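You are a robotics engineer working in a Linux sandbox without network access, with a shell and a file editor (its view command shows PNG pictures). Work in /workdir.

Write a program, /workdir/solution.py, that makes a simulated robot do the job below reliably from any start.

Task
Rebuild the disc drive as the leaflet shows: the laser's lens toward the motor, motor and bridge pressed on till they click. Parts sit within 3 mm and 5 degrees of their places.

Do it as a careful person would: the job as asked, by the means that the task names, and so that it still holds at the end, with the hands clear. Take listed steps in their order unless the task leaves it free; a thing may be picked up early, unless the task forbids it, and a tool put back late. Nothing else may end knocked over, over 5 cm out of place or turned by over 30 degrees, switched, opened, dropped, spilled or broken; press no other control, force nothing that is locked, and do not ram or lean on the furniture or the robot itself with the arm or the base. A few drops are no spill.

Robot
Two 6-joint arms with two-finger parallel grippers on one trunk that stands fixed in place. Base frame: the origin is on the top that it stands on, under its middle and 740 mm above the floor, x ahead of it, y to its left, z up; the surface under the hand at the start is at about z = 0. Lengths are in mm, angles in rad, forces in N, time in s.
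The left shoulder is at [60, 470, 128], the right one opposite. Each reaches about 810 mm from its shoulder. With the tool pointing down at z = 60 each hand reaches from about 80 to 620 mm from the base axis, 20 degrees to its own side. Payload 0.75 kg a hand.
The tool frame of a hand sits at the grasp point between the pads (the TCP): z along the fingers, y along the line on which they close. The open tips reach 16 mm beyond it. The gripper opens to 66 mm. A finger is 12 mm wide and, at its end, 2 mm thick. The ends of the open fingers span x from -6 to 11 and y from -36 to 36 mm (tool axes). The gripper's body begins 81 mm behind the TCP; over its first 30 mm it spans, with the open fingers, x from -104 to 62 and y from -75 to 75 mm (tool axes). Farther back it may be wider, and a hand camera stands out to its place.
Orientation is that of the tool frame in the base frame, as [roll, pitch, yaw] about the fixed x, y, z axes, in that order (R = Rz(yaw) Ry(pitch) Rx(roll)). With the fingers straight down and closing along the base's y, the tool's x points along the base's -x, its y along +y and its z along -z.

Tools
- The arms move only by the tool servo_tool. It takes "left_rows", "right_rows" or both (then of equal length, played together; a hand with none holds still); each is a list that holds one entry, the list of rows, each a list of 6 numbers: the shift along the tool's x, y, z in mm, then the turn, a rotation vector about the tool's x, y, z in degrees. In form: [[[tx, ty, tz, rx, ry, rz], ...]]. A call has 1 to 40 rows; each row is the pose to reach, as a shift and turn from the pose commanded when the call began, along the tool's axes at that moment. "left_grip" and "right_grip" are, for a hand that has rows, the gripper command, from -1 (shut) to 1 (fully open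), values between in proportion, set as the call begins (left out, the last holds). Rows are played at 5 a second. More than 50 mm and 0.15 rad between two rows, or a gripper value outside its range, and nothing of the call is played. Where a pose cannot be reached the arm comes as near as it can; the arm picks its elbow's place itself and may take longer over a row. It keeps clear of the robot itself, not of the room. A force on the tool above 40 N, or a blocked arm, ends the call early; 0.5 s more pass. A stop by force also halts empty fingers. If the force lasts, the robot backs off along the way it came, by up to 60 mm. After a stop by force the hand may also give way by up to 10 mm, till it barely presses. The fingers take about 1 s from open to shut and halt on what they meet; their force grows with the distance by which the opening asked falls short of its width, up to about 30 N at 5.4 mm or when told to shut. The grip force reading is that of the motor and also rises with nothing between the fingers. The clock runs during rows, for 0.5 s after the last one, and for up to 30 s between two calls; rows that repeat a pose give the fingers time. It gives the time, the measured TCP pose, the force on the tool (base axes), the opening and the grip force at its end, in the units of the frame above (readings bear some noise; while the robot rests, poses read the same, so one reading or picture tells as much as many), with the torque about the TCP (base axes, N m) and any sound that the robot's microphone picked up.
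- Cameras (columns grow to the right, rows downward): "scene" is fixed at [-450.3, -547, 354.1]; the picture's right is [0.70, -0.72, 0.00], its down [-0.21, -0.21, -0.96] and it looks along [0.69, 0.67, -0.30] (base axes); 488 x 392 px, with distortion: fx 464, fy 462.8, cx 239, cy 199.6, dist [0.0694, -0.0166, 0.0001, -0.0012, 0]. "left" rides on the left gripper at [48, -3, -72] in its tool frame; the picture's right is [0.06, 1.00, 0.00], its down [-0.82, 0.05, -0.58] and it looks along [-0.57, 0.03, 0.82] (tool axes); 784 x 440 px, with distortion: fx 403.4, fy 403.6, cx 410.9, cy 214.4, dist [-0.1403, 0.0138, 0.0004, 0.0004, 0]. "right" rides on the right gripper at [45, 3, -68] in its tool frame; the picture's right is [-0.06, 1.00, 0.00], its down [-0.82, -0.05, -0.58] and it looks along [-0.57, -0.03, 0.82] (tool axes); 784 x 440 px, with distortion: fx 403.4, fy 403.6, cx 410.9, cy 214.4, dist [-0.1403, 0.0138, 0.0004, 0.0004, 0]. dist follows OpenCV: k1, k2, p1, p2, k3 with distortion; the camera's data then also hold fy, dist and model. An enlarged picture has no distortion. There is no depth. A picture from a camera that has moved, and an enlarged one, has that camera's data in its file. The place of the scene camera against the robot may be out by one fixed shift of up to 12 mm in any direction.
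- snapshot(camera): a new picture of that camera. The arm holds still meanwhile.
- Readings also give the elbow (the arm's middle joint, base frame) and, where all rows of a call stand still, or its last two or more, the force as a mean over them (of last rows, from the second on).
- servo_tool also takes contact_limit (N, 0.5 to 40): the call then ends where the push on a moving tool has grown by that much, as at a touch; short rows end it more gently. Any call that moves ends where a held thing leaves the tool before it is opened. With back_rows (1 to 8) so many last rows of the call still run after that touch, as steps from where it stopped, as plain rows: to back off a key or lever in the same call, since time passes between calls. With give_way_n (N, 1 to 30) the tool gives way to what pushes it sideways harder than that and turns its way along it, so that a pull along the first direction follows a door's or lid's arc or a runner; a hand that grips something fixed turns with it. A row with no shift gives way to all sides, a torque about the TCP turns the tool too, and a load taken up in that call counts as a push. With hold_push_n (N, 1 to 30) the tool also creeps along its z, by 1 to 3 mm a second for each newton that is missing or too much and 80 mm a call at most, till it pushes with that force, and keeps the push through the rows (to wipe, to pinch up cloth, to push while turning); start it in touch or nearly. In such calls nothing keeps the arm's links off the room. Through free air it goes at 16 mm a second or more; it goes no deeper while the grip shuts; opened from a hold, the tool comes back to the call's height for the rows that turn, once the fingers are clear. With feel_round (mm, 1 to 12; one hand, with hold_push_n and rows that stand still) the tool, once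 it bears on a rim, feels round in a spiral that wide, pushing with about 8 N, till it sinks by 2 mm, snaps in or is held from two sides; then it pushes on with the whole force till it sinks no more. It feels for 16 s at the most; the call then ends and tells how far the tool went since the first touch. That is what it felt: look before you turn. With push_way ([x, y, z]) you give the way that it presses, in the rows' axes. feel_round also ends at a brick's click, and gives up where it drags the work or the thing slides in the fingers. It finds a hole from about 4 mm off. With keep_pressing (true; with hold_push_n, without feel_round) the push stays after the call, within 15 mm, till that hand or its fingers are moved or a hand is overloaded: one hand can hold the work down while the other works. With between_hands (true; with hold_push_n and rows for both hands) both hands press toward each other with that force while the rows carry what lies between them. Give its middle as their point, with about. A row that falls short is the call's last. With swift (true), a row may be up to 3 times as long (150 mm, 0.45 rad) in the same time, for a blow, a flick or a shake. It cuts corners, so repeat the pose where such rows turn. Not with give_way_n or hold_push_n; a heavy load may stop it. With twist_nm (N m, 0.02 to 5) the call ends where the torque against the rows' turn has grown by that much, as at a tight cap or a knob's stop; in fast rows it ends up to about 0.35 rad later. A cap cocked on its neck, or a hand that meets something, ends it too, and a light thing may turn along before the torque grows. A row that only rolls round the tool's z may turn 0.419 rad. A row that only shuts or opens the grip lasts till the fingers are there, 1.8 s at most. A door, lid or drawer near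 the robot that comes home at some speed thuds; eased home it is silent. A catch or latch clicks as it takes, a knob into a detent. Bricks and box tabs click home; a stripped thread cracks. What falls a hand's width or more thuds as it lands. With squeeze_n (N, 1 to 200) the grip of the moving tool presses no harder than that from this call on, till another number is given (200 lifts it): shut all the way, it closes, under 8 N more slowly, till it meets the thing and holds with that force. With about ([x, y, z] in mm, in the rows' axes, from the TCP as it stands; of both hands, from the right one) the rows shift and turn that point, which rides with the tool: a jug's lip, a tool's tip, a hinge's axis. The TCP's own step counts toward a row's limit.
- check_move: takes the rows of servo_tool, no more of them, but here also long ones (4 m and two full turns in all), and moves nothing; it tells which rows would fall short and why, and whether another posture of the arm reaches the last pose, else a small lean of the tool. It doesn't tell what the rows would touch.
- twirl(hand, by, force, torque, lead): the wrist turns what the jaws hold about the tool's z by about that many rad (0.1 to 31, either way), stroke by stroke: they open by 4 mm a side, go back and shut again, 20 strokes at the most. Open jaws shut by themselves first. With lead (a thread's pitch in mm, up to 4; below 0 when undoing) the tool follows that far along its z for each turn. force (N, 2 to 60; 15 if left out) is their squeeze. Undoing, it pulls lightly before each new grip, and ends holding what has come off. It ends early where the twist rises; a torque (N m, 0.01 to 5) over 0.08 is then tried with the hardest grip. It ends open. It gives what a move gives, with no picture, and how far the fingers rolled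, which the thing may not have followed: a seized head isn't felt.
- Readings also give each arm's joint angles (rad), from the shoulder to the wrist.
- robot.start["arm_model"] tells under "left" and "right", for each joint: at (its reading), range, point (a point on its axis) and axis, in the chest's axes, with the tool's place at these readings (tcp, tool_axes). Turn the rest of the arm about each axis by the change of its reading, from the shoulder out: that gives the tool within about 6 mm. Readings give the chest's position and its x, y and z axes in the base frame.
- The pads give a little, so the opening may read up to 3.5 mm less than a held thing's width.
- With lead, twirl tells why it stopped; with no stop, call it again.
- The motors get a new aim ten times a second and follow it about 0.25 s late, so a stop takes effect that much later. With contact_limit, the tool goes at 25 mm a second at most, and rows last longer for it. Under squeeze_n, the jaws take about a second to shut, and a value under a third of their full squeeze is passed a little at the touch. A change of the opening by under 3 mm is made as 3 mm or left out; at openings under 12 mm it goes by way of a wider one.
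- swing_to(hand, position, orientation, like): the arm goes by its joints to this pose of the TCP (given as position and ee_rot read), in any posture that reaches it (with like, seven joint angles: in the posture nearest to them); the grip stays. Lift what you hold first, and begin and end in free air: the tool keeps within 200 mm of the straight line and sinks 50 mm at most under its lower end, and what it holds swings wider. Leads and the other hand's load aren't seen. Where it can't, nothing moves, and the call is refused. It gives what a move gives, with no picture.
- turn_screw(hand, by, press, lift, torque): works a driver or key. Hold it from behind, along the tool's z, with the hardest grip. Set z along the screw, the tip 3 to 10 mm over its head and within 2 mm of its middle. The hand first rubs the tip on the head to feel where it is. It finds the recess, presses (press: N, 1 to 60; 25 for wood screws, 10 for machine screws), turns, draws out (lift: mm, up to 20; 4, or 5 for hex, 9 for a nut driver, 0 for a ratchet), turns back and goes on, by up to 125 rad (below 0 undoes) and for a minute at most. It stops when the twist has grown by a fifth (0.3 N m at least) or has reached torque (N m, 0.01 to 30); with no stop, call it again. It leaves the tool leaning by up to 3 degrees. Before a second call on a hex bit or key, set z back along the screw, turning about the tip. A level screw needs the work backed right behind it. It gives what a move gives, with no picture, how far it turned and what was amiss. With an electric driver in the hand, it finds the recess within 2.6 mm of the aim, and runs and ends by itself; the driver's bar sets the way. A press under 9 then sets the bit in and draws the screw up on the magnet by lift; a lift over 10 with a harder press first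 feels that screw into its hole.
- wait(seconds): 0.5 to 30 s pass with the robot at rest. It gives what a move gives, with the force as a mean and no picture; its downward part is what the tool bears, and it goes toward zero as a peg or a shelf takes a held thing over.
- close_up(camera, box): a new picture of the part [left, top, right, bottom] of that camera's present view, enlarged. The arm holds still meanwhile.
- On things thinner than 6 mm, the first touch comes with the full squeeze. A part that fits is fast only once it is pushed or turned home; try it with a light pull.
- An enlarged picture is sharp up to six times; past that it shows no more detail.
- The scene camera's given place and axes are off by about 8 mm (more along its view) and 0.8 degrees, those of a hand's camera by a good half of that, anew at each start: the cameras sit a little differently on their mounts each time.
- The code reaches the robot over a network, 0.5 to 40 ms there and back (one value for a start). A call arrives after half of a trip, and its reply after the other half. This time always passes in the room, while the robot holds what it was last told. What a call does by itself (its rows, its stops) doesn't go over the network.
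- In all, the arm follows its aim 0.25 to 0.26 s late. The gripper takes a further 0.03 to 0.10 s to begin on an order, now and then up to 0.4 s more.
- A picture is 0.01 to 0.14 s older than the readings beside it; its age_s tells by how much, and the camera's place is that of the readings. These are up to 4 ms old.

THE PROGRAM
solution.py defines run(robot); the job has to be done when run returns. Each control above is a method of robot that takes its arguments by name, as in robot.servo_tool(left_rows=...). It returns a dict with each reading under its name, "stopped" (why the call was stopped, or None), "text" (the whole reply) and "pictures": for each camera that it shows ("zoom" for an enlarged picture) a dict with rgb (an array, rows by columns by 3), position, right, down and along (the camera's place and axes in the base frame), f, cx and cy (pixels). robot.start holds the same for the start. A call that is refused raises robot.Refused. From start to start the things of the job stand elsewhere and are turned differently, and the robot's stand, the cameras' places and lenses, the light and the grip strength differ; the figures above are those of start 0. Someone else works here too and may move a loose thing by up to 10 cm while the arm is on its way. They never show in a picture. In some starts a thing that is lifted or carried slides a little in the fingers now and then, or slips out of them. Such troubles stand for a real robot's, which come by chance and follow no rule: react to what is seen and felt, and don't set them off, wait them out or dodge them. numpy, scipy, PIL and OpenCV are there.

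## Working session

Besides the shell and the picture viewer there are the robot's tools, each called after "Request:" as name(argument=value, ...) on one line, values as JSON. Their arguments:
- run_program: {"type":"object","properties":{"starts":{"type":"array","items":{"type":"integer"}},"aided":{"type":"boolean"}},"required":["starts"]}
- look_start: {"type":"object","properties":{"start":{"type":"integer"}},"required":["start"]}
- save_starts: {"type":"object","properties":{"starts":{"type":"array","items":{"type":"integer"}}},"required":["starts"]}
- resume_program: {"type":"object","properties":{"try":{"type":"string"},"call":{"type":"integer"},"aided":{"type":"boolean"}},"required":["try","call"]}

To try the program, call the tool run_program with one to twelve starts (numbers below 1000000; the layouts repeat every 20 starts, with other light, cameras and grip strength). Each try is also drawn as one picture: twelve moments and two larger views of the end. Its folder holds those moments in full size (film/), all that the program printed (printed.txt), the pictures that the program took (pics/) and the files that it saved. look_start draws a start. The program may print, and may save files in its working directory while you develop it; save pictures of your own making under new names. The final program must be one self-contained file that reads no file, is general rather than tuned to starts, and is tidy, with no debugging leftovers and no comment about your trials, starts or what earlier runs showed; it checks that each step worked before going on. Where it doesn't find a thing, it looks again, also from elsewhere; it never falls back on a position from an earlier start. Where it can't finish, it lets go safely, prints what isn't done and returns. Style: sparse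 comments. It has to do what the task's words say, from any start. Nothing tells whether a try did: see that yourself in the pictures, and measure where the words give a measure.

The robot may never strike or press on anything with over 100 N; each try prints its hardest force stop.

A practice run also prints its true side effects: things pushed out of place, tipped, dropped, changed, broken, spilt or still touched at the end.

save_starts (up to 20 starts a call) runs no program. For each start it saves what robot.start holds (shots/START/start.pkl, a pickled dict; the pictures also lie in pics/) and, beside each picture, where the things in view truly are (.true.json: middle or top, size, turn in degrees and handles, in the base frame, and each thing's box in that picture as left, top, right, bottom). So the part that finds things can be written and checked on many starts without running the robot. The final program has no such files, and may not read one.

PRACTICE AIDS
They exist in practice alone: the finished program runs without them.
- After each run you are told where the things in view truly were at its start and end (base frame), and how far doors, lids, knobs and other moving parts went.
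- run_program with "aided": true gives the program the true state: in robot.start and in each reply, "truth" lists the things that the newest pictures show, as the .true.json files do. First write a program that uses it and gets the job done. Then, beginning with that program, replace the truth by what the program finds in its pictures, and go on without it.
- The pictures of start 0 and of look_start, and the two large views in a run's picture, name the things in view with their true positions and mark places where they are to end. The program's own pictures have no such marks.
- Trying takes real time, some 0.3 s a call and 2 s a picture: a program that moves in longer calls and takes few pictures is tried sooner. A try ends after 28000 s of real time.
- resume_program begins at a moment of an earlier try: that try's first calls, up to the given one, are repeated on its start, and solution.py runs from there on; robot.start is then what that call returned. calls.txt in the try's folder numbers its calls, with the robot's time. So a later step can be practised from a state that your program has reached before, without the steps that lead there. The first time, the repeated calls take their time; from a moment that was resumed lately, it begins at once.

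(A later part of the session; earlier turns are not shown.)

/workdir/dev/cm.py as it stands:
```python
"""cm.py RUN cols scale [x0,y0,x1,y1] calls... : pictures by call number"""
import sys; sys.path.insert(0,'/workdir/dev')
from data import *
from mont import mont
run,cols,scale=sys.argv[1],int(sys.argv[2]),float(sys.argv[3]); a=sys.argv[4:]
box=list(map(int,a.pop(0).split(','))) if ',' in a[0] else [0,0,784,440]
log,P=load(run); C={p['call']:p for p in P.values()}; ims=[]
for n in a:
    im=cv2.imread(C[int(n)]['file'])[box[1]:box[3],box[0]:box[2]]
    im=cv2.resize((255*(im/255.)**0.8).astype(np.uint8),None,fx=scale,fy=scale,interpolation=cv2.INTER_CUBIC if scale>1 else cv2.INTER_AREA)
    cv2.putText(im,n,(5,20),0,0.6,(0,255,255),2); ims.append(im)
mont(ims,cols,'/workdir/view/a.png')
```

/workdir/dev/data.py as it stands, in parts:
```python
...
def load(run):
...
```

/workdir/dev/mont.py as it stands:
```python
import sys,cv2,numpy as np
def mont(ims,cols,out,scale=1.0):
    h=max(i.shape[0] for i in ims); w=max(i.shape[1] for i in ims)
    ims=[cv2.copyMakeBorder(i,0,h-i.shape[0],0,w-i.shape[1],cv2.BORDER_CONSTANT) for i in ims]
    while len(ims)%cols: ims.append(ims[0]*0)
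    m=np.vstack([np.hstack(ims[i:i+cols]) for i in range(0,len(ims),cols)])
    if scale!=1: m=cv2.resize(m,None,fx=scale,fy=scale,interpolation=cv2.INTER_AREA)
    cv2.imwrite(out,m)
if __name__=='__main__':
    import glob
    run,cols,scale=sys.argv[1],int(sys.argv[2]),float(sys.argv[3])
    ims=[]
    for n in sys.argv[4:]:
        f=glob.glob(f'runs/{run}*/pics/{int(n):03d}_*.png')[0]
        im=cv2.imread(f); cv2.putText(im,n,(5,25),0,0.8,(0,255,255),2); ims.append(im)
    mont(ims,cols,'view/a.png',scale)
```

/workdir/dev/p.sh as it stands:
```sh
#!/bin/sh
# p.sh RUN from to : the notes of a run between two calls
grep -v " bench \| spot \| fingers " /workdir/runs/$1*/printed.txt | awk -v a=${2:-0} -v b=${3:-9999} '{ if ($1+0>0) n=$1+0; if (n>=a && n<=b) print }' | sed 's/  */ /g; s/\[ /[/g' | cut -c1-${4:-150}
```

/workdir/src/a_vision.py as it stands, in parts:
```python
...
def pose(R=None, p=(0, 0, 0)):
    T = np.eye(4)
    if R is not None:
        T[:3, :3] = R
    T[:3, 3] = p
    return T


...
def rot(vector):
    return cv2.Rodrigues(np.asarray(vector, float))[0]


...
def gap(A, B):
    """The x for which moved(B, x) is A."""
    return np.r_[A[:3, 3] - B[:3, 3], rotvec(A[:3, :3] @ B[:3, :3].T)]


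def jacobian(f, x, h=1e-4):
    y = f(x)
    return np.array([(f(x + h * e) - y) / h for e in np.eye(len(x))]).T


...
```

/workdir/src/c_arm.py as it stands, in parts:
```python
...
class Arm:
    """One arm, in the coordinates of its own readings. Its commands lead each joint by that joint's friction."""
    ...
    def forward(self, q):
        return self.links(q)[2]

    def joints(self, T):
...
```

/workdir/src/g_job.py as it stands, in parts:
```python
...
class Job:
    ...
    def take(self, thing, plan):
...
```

View /workdir/view/a.png

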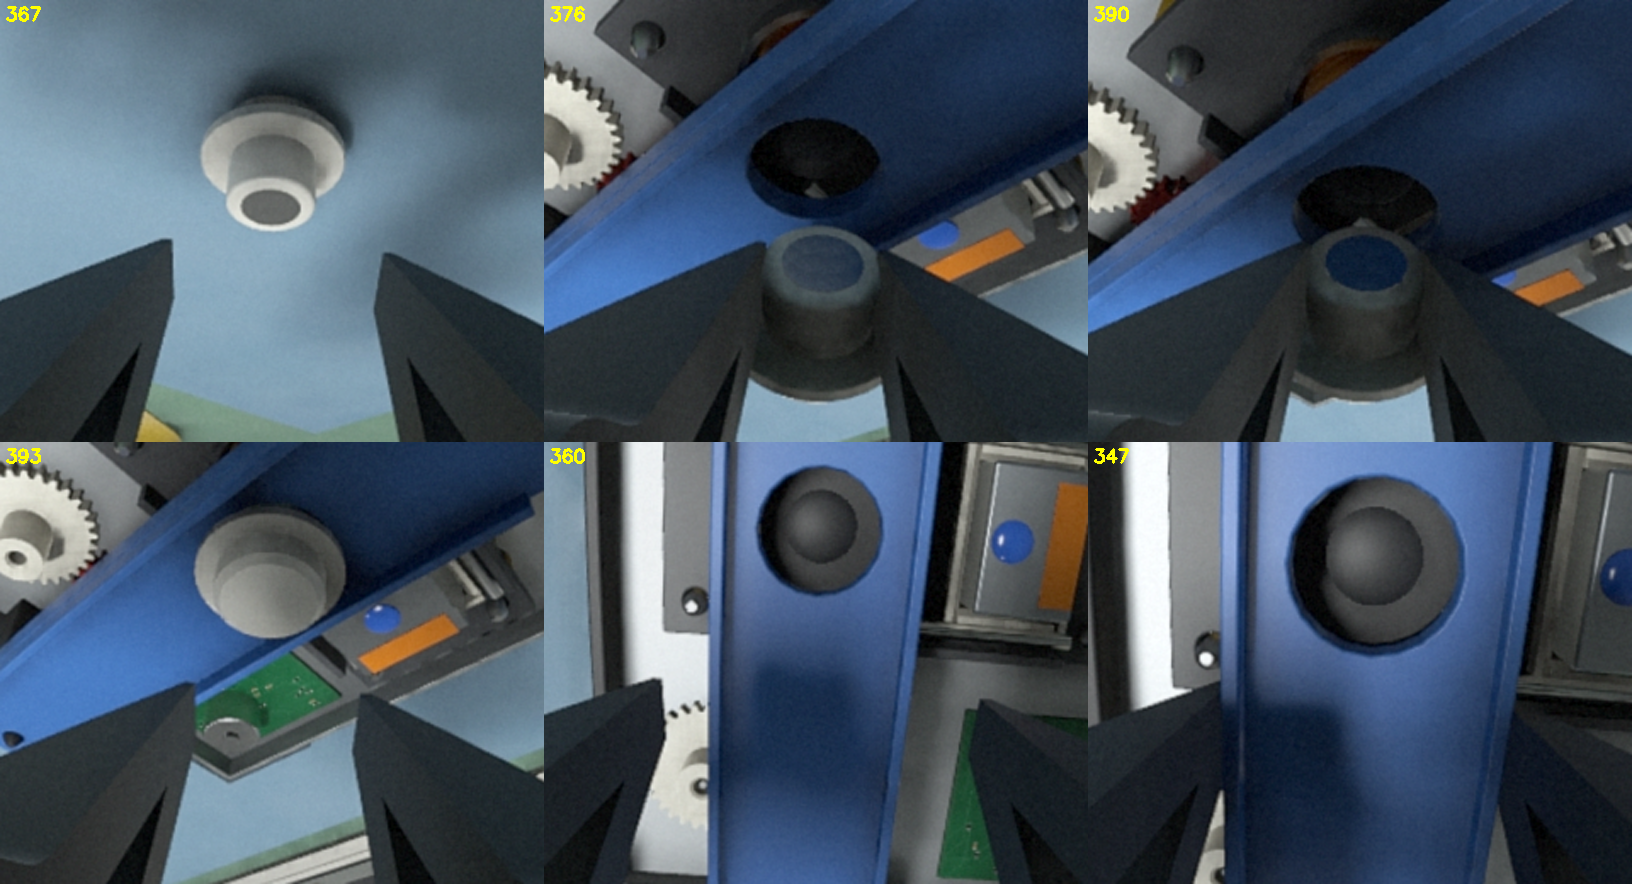

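```bash
cd /workdir; dev/p.sh 013_start1 303 376 170| grep  "plan\|troub"; python3 - <<'E'
import pickle,re,numpy as np
log=pickle.load(open(f'runs/013_start1/log.pkl','rb'))
for i in list(range(303,331))+list(range(360,377)):
    n,kw,rep=log[i]
    if n=='check_move': print(i,rep['text'][:110].replace('\n',' '))
    if n=='servo_tool':
        s='left' if 'left_rows' in kw else 'right'; print(i,s,len(kw[s+'_rows'][0]),rep[s+'_position'],rep[s+'_joint angles'],rep[s+'_opening'])
E
```

```text
303 plan left cost 263.6 seat tool [86. 224. 35.] [0. 0. -1.] [0. -1. -0.]
309 plan left cost 1.1 seat tool [84. 218. 35.] [0.06 -0.01 -1. ] [0. 1. -0.01]
trouble: there is no free way
318 plan left cost 2.1 seat tool [84. 221. 36.] [0.06 -0.18 -0.98] [0.01 0.98 -0.18]
trouble: there is no free way
327 plan left cost 2.5 seat tool [84. 213. 35.] [0.06 0.29 -0.96] [-0.02 0.96 0.29]
330 plan left cost 0.4 seat tool [85. 215. 34.] [-0.01 0.17 -0.98] [0. 0.99 0.17]
360 plan left cost 5.7 seat tool [-13. -189. 39.] [0.37 -0.39 -0.85] [-0.6 0.59 -0.53]
trouble: there is no free way
361 plan left cost 7.1 seat tool [-11. -191. 39.] [0.29 -0.31 -0.9 ] [-0.64 0.64 -0.43]
364 plan left cost 4.8 seat tool [-11. -189. 39.] [0.33 -0.42 -0.85] [-0.52 0.67 -0.53]
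367 plan left cost 4.8 seat tool [-10. -192. 38.] [0.3 -0.33 -0.9 ] [-0.6 0.67 -0.44]
304 every row is in reach
305 right 17 [229.1, -400.6, 247.6] [0.377, -0.578, 0.0, 2.03, 0.01, 1.695, -0.009] 38.8
306 left 2 [327.9, 341.7, 230.4] [0.442, -0.208, 0.0, 1.791, 0.007, 1.555, -0.005] 54.3
307 every row is in reach
308 left 23 [312.0, 251.7, 80.0] [0.733, 0.033, 0.0, 2.046, -0.035, 1.052, 2.272] 54.3
310 left hand would fall short: row 28, 29 (row 28: joint 6 at its end (1 is at the shoulder); short by 2.0 mm and
311 left hand would fall short: row 28, 29 (row 28: joint 6 at its end (1 is at the shoulder); short by 2.0 mm and
312 left hand would fall short: row 28, 29, 30 (row 28: joint 6 at its end (1 is at the shoulder); short by 3.0 mm
313 left hand would fall short: row 29, 30, 31, 32 (row 29: joint 6 at its end (1 is at the shoulder); short by 6.
314 left hand would fall short: row 32, 33, 34, 35 (row 32: joint 6 at its end (1 is at the shoulder); short by 5.
315 left hand would fall short: row 36, 37, 38, 39 (row 36: joint 6 at its end (1 is at the shoulder); short by 5.
316 left hand would fall short: row 31, 32, 33, 34 (row 31: joint 6 at its end (1 is at the shoulder); short by 7.
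317 left hand would fall short: row 19, 20 (row 19: joint 6 at its end (1 is at the shoulder); short by 8.0 mm and
318 left hand would fall short: row 22, 23 (row 22: joint 6 at its end (1 is at the shoulder); short by 11.0 mm an
319 left hand would fall short: row 30, 31 (row 30: joint 6 at its end (1 is at the shoulder); short by 1.0 mm and
320 left hand would fall short: row 30, 31 (row 30: joint 6 at its end (1 is at the shoulder); short by 1.0 mm and
321 left hand would fall short: row 29, 30, 31, 32 (row 29: joint 6 at its end (1 is at the shoulder); short by 2.
322 left hand would fall short: row 30, 31, 32, 33, 34 (row 30: joint 6 at its end (1 is at the shoulder); short b
323 left hand would fall short: row 32, 33, 34, 35, 36 (row 32: joint 6 at its end (1 is at the shoulder); short b
324 left hand would fall short: row 18, 19, 20 (row 18: joint 6 at its end (1 is at the shoulder); short by 13.0 m
325 left hand would fall short: row 31, 32, 33, 34, 35, 36 (row 31: joint 6 at its end (1 is at the shoulder); sho
326 left hand would fall short: row 19, 20, 21 (row 19: joint 6 at its end (1 is at the shoulder); short by 13.0 m
327 left hand would fall short: row 21, 22, 23, 24 (row 21: joint 6 at its end (1 is at the shoulder); short by 13
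328 every row is in reach
329 left 27 [306.4, 224.4, 77.3] [0.929, 0.192, 0.0, 1.878, -0.267, 1.265, -0.572] 54.3
361 left 2 [207.0, 15.7, 110.8] [1.29, 0.548, 0.0, 1.175, -0.079, 1.553, -0.293] 31.2
362 every row is in reach
363 left 12 [198.2, -153.5, 80.7] [1.44, 0.859, 0.0, 0.777, -0.307, 1.147, 0.689] 31.2
365 every row is in reach
366 left 6 [195.1, -145.8, 77.3] [1.447, 0.723, 0.0, 1.079, -0.387, 0.873, 0.677] 31.2
368 every row is in reach
369 left 7 [205.9, -164.5, 58.0] [1.428, 0.906, 0.0, 0.773, -0.314, 1.068, 0.635] 31.2
370 left 8 [212.3, -168.5, 40.3] [1.417, 0.949, 0.0, 0.747, -0.309, 1.051, 0.635] 31.2
371 left 8 [212.7, -170.4, 40.7] [1.417, 0.96, 0.0, 0.728, -0.307, 1.056, 0.635] 16.3
372 left 6 [213.2, -170.3, 54.4] [1.417, 0.949, 0.0, 0.702, -0.302, 1.089, 0.621] 16.3
373 every row is in reach
374 every row is in reach
375 left 16 [200.3, 51.0, 98.6] [1.353, 0.14, 0.0, 1.909, -0.349, 0.742, 0.735] 16.3
```

```bash
cd /workdir; cat dev/stiff.py | head -30; cat > dev/cmds.py <<'E'
import sys; sys.path[:0]=['/workdir/src','/workdir/dev']
import pickle,glob
from g_job import *
np.set_printoptions(precision=1,suppress=True,linewidth=170)
def commands(run):
    """per servo call: (call, side, q_cmd rows, q read, force, torque, stopped, kw); commands are exact only after a stop"""
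    log=pickle.load(open(glob.glob(f'/workdir/runs/{run}*')[0]+'/log.pkl','rb'))
    class R: start=log[0][2]
    A={s:Arm(R,s) for s in('left','right')}; out=[]
    for i,(n,kw,rep) in enumerate(log):
        if n!='servo_tool': continue
        s='left' if 'left_rows' in kw else 'right'; a=A[s]; q0=a.q
        aims=[a.command@pose(rot(np.radians(r[3:])),r[:3]) for r in kw[s+'_rows'][0]]
        a.take(rep); a.command=a.read if a.stopped else aims[-1]
        out.append(dict(call=i,side=s,cmd=np.array([a.joints(T) for T in aims]),q0=q0,q=a.q,F=a.force,M=np.array(rep[s+'_ft_torque']),stopped=a.stopped,kw=kw,arm=a,read=a.read,heard=rep.get('heard')))
    return out
if __name__=='__main__':
    for c in commands(sys.argv[1]):
        if int(sys.argv[2])<=c['call']<=int(sys.argv[3]):
            a=c['arm']; J=jacobian(lambda q:gap(a.forward(q),c['read']),c['q']); tau=J[:3].T@c['F']/1000+J[3:].T@c['M']
            print(c['call'],c['side'][0],len(c['cmd']),'dq',(c['q']-c['q0'])*1e3,'lead',(c['cmd'][-1]-c['q'])*1e3,'tau',tau,'F',c['F'],c['heard'] or '','STOP' if c['stopped'] else '')
E
python3 dev/cmds.py 013_start6 216 222; python3 dev/cmds.py 013_start6 300 311;  python3 dev/cmds.py 013_start1 265 276; python3 dev/cmds.py 013_start1 346 357
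```

```text
from bundle import *
from c_arm import *
import pickle,glob
for run in ['006_start3','006_start8','007_start21']:
    log=pickle.load(open(f'/workdir/runs/{run}/log.pkl','rb'))
    class R: start=log[0][2]
    for side in('left','right'):
        a=Arm(R,side); cmd=a.read.copy(); X=[];Y=[]
        for n,kw,r in log[1:]:
            if n!='servo_tool' or side+'_rows' not in kw: continue
            row=np.array(kw[side+'_rows'][0][-1]); cmd=cmd@pose(rot(np.radians(row[3:])),row[:3]); a.take(r)
            if r['stopped']: cmd=a.read.copy(); continue
            J=jacobian(lambda q:gap(a.forward(q),a.read),a.q); J[:3]/=1000
            tau=J.T@np.r_[r[side+'_ft_force'],r[side+'_ft_torque']]
            X.append(a.joints(cmd)-a.q); Y.append(tau)
        X,Y=np.array(X),np.array(Y)
        if len(X)<8: continue
        print(run,side,len(X),'K',np.array([np.polyfit(X[:,j],Y[:,j],1)[0] for j in range(6)]),'r',np.array([np.corrcoef(X[:,j],Y[:,j])[0,1] for j in range(6)]),'tau sd',Y.std(0))
print(log[5][2]['text'])
216 r 8 dq [-148.7  326.5 -564.1  -12.7   59.7 -219.4] lead [ -4.  -10.1  -4.1   1.6  -3.4  -8.8] tau [-0.3  1.5  2.9 -0.1  2.2 -0. ] F [ -4.5 -10.   -1.5]  
217 r 2 dq [-0.2  0.3 -0.5  0.   0.2 -0.2] lead [ -3.8 -10.4  -3.6   1.6  -3.6  -8.6] tau [-0.2  0.7  1.7  0.   1.5  0. ] F [-3.  -6.3 -0.3]  
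220 r 6 dq [ -4.2  31.1  31.8   5.9 -63.1 -12.6] lead [-3.9 -5.8 -1.3  5.6 -3.  -3. ] tau [ 0.1 -0.8 -0.5  0.   0.   0. ] F [0.1 0.6 1.5]  
221 r 7 dq [ -3.5  30.4 -22.3   3.9 -20.8   0.1] lead [-0.4 -8.2  6.4  1.8 -5.9  1.7] tau [ 0.2 -0.8 -0.7  0.  -0.2 -0. ] F [0.5 1.7 1.4]  
222 r 2 dq [-1.1  3.1  5.   0.2 -9.1 -0.9] lead [ 0.7 -8.4  9.3  1.5 -7.6  3. ] tau [-0.1 -0.8 -0.3 -0.1  0.2 -0. ] F [-0.2 -0.7  1.7]  
300 l 5 dq [ -1.1   8.5  11.3   2.9 -23.   -5.9] lead [ 0.6 -3.5  7.4 -2.  -9.2  1.4] tau [-0.4 -4.2 -3.  -0.2 -0.  -0. ] F [-0.2 -2.   9.9]  
302 l 3 dq [-0.8  0.1  0.1  2.1 -1.4  0.3] lead [  1.4   0.5  11.3  -4.1 -16.1   1.1] tau [ 0.  -6.  -3.8  0.   0.2  0. ] F [ 0.3 -0.8 14.2]  
303 l 3 dq [ 0.2 -2.5  4.5 -0.4 -8.   0.4] lead [  1.2   7.3  10.7  -3.7 -16.3   0.7] tau [-0.1 -8.  -4.  -0.   0.9 -0. ] F [-1.1  2.5 19.1]  
304 l 3 dq [ 0.2  0.3  5.  -0.2 -7.3  0.4] lead [  1.   11.3   9.6  -3.6 -17.2   0.4] tau [-0.3 -8.8 -3.7 -0.1  1.4  0. ] F [-2.3  5.  21.3] snap 
305 l 3 dq [ 0.1 -0.4  1.  -0.2 -2.6  1.2] lead [  0.9  16.1  12.4  -3.4 -22.8  -0.8] tau [-0.4 -9.2 -3.2 -0.2  2.  -0. ] F [-3.5  7.4 22.9]  
306 l 3 dq [ -0.7  -0.6   6.3  -0.7 -14.7   0.8] lead [  1.5  20.9   9.5  -2.7 -15.8  -1.5] tau [-0.2 -9.2 -4.1 -0.1  1.3  0.1] F [-1.9  4.6 22.1]  
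307 l 3 dq [ 0.   0.9 -0.  -0.1 -1.9  0.1] lead [  1.5  24.5  13.1  -2.7 -22.   -1.6] tau [  0.1 -10.1  -3.7  -0.    1.9  -0. ] F [-2.5  7.8 24.6]  
308 l 3 dq [-0.7  0.5  1.1  2.2 -3.7 -3.6] lead [  2.1  27.9  14.9  -4.9 -25.    2.1] tau [ -0.1 -10.6  -3.9   0.    1.9  -0. ] F [-2.9  7.8 25.8] pop 
309 l 3 dq [ 0.4  0.7 -0.7 -0.  -1.  -1.6] lead [  1.7  30.7  18.2  -4.9 -30.1   3.7] tau [ -0.3 -13.6  -5.6  -0.1   2.1  -0. ] F [-3.4  8.2 32.9]  
310 l 2 dq [-0.  -0.9  1.5 -0.1 -2.6  0.1] lead [  1.7  33.1  17.8  -4.7 -30.1   3.6] tau [  0.3 -14.7  -6.    0.1   2.4  -0. ] F [-2.6  9.4 35.6]  
311 l 7 dq [ 0.4 -2.2  2.2 -0.3 -4.   0.6] lead [-1.6 -4.1  6.1 -0.3  1.3 -2.9] tau [-0.1 -4.1 -3.2 -0.  -0.5 -0. ] F [ 0.5 -2.5  8.8]  
265 r 5 dq [ -0.5   5.5  12.7   0.2 -21.2   0.8] lead [  0.3   1.8  15.5   2.8 -10.5   6.2] tau [-0.7 -6.2 -4.6 -0.2 -1.  -0. ] F [ 3.   5.5 11.2]  
267 r 3 dq [-0.8 -0.9  1.7  2.1 -2.9  3.7] lead [  1.2   5.4  19.    0.7 -15.5   2.6] tau [-0.1 -6.6 -4.2 -0.  -0.3 -0.1] F [ 1.1  2.8 12.4]  
268 r 3 dq [-0.1 -0.7  1.6  0.  -2.9 -0.2] lead [  1.2   8.9  22.5   0.7 -20.5   2.9] tau [-0.4 -8.1 -4.4 -0.1  0.2 -0. ] F [ 0.9  0.2 15.6]  
269 r 3 dq [-0.1 -0.6  1.7  0.  -4.2  1.7] lead [  1.4  12.4  25.7   0.6 -24.1   1.3] tau [-0.1 -8.8 -4.5 -0.   0.5 -0. ] F [ 0.  -0.8 17.1]  
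270 r 3 dq [-0.3 -2.6  9.1  0.1 -9.6  1.3] lead [  1.7  17.9  21.4   0.5 -22.3   0.1] tau [-0.  -9.3 -4.5 -0.   0.7 -0. ] F [-0.5 -2.  18.2] snap 
271 r 3 dq [ -0.2  -3.2   7.5   0.1 -10.3   0.4] lead [  1.9  24.2  18.5   0.5 -19.7  -0.3] tau [-0.2 -9.9 -4.9 -0.   0.6  0. ] F [-0.2 -1.7 19.3]  
272 r 3 dq [-0.  -0.3  0.8  0.  -2.6 -0.1] lead [  1.9  27.6  22.1   0.5 -24.8  -0.1] tau [  0.1 -11.6  -5.4   0.1   1.    0. ] F [-1.1 -3.4 22.8]  
273 r 3 dq [ 0.2  0.6  1.3  0.  -5.   2. ] lead [  1.7  30.1  24.9   0.4 -27.   -1.9] tau [ -0.3 -11.9  -4.9  -0.1   1.6   0. ] F [-1.3 -6.5 23.6]  
274 r 3 dq [-0.1  1.   2.6  0.  -7.6 -0.4] lead [  1.9  32.   26.1   0.4 -26.1  -1.4] tau [ -0.3 -11.7  -5.   -0.1   1.3  -0. ] F [-0.9 -5.5 23. ]  
275 r 3 dq [ -0.7   1.1   4.6   2.1 -10.7  -1.6] lead [  2.5  34.1  25.3  -1.8 -22.4   0.2] tau [ -0.1 -11.4  -4.9  -0.    1.3  -0. ] F [-1.3 -5.4 22.6]  
276 r 7 dq [ 0.2 -0.1  0.2 -0.  -0.1  0.2] lead [0.9 4.1 6.1 1.1 2.4 5.4] tau [-0.4 -1.8 -0.5 -0.2  0.3 -0. ] F [ 0.1 -2.7  3.4]  
346 l 7 dq [ -1.7   8.9  24.5   1.3 -39.9  -3.6] lead [  2.7   4.   12.9  -1.1 -10.1   0.7] tau [-0.7 -4.4 -3.   0.2 -0.1  0. ] F [-0.5 -2.7  9.2]  
348 l 3 dq [ 0.2  0.3  0.1 -0.3 -1.3  0.2] lead [  2.5   6.9  17.7  -0.8 -16.8   0.2] tau [-0.  -6.9 -4.1  0.4  0.4 -0. ] F [ 0.5 -2.1 15.1]  
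349 l 3 dq [-0.7 -0.8  1.2  1.2 -2.9 -0.9] lead [  3.2  11.   21.2  -2.  -21.9   0.7] tau [-0.2 -7.6 -4.1  0.3  0.8 -0. ] F [-0.3 -0.8 17. ]  
350 l 3 dq [-0.1 -3.8  6.5  0.3 -7.9 -1.5] lead [  3.3  18.1  19.4  -2.3 -22.    1.9] tau [-0.5 -9.  -5.1  0.1  0.8 -0. ] F [-0.6 -1.7 19.7]  
351 l 3 dq [ 1.  -1.5  5.6 -2.  -4.5  0.9] lead [  2.3  23.   18.2  -0.2 -25.3   0.6] tau [ -0.4 -10.3  -4.8   0.1   1.7  -0. ] F [-1.7  2.2 23.3] snap 
352 l 3 dq [-0.1 -0.5  0.7  0.7 -1.5 -0.3] lead [  2.4  26.7  21.5  -0.8 -31.    0.6] tau [ -0.7 -11.6  -5.2  -0.    2.1   0. ] F [-2.7  3.2 26.1]  
353 l 3 dq [-0.1  0.7 -1.2 -0.   0.5 -0.1] lead [  2.5  28.6  25.8  -0.7 -37.1   0.4] tau [ -0.  -12.8  -5.4   0.3   2.5   0. ] F [-1.9  5.5 28.8]  
354 l 3 dq [-0.2 -3.6  5.8  0.5 -7.5 -0.6] lead [  2.7  34.1  22.4  -1.2 -33.9   0.8] tau [ -0.6 -14.   -6.4   0.    2.2   0. ] F [-2.5  3.5 31.1]  
355 l 2 dq [ 0.4 -0.9  1.6 -0.5 -2.7  0.3] lead [  2.3  36.4  22.4  -0.6 -34.2   0.3] tau [ -0.8 -14.7  -6.6  -0.1   2.4   0. ] F [-3.2  4.1 32.7]  
356 l 2 dq [-0.3 -1.   1.2 -0.6 -2.1 -0.2] lead [  2.6  38.6  22.5   0.  -34.7   0.5] tau [ -0.3 -15.6  -7.    0.2   2.6   0. ] F [-2.4  5.2 34.7]  
357 l 6 dq [ 0.1  0.3 -0.9  0.   0.6  0.2] lead [ 3.7  9.2  3.6 -0.5 -2.   3.2] tau [-0.3 -4.2 -1.8 -0.1  0.5 -0. ] F [-1.4  1.8  8.8]  
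```

```bash
cd /workdir; python3 dev/cm.py 013_start6 2 1.05 356 366 421 423; cp view/a.png view/b.png; python3 dev/cm.py 013_start1 2 1.05 330 345 347 360
```

```text
(no output)
```

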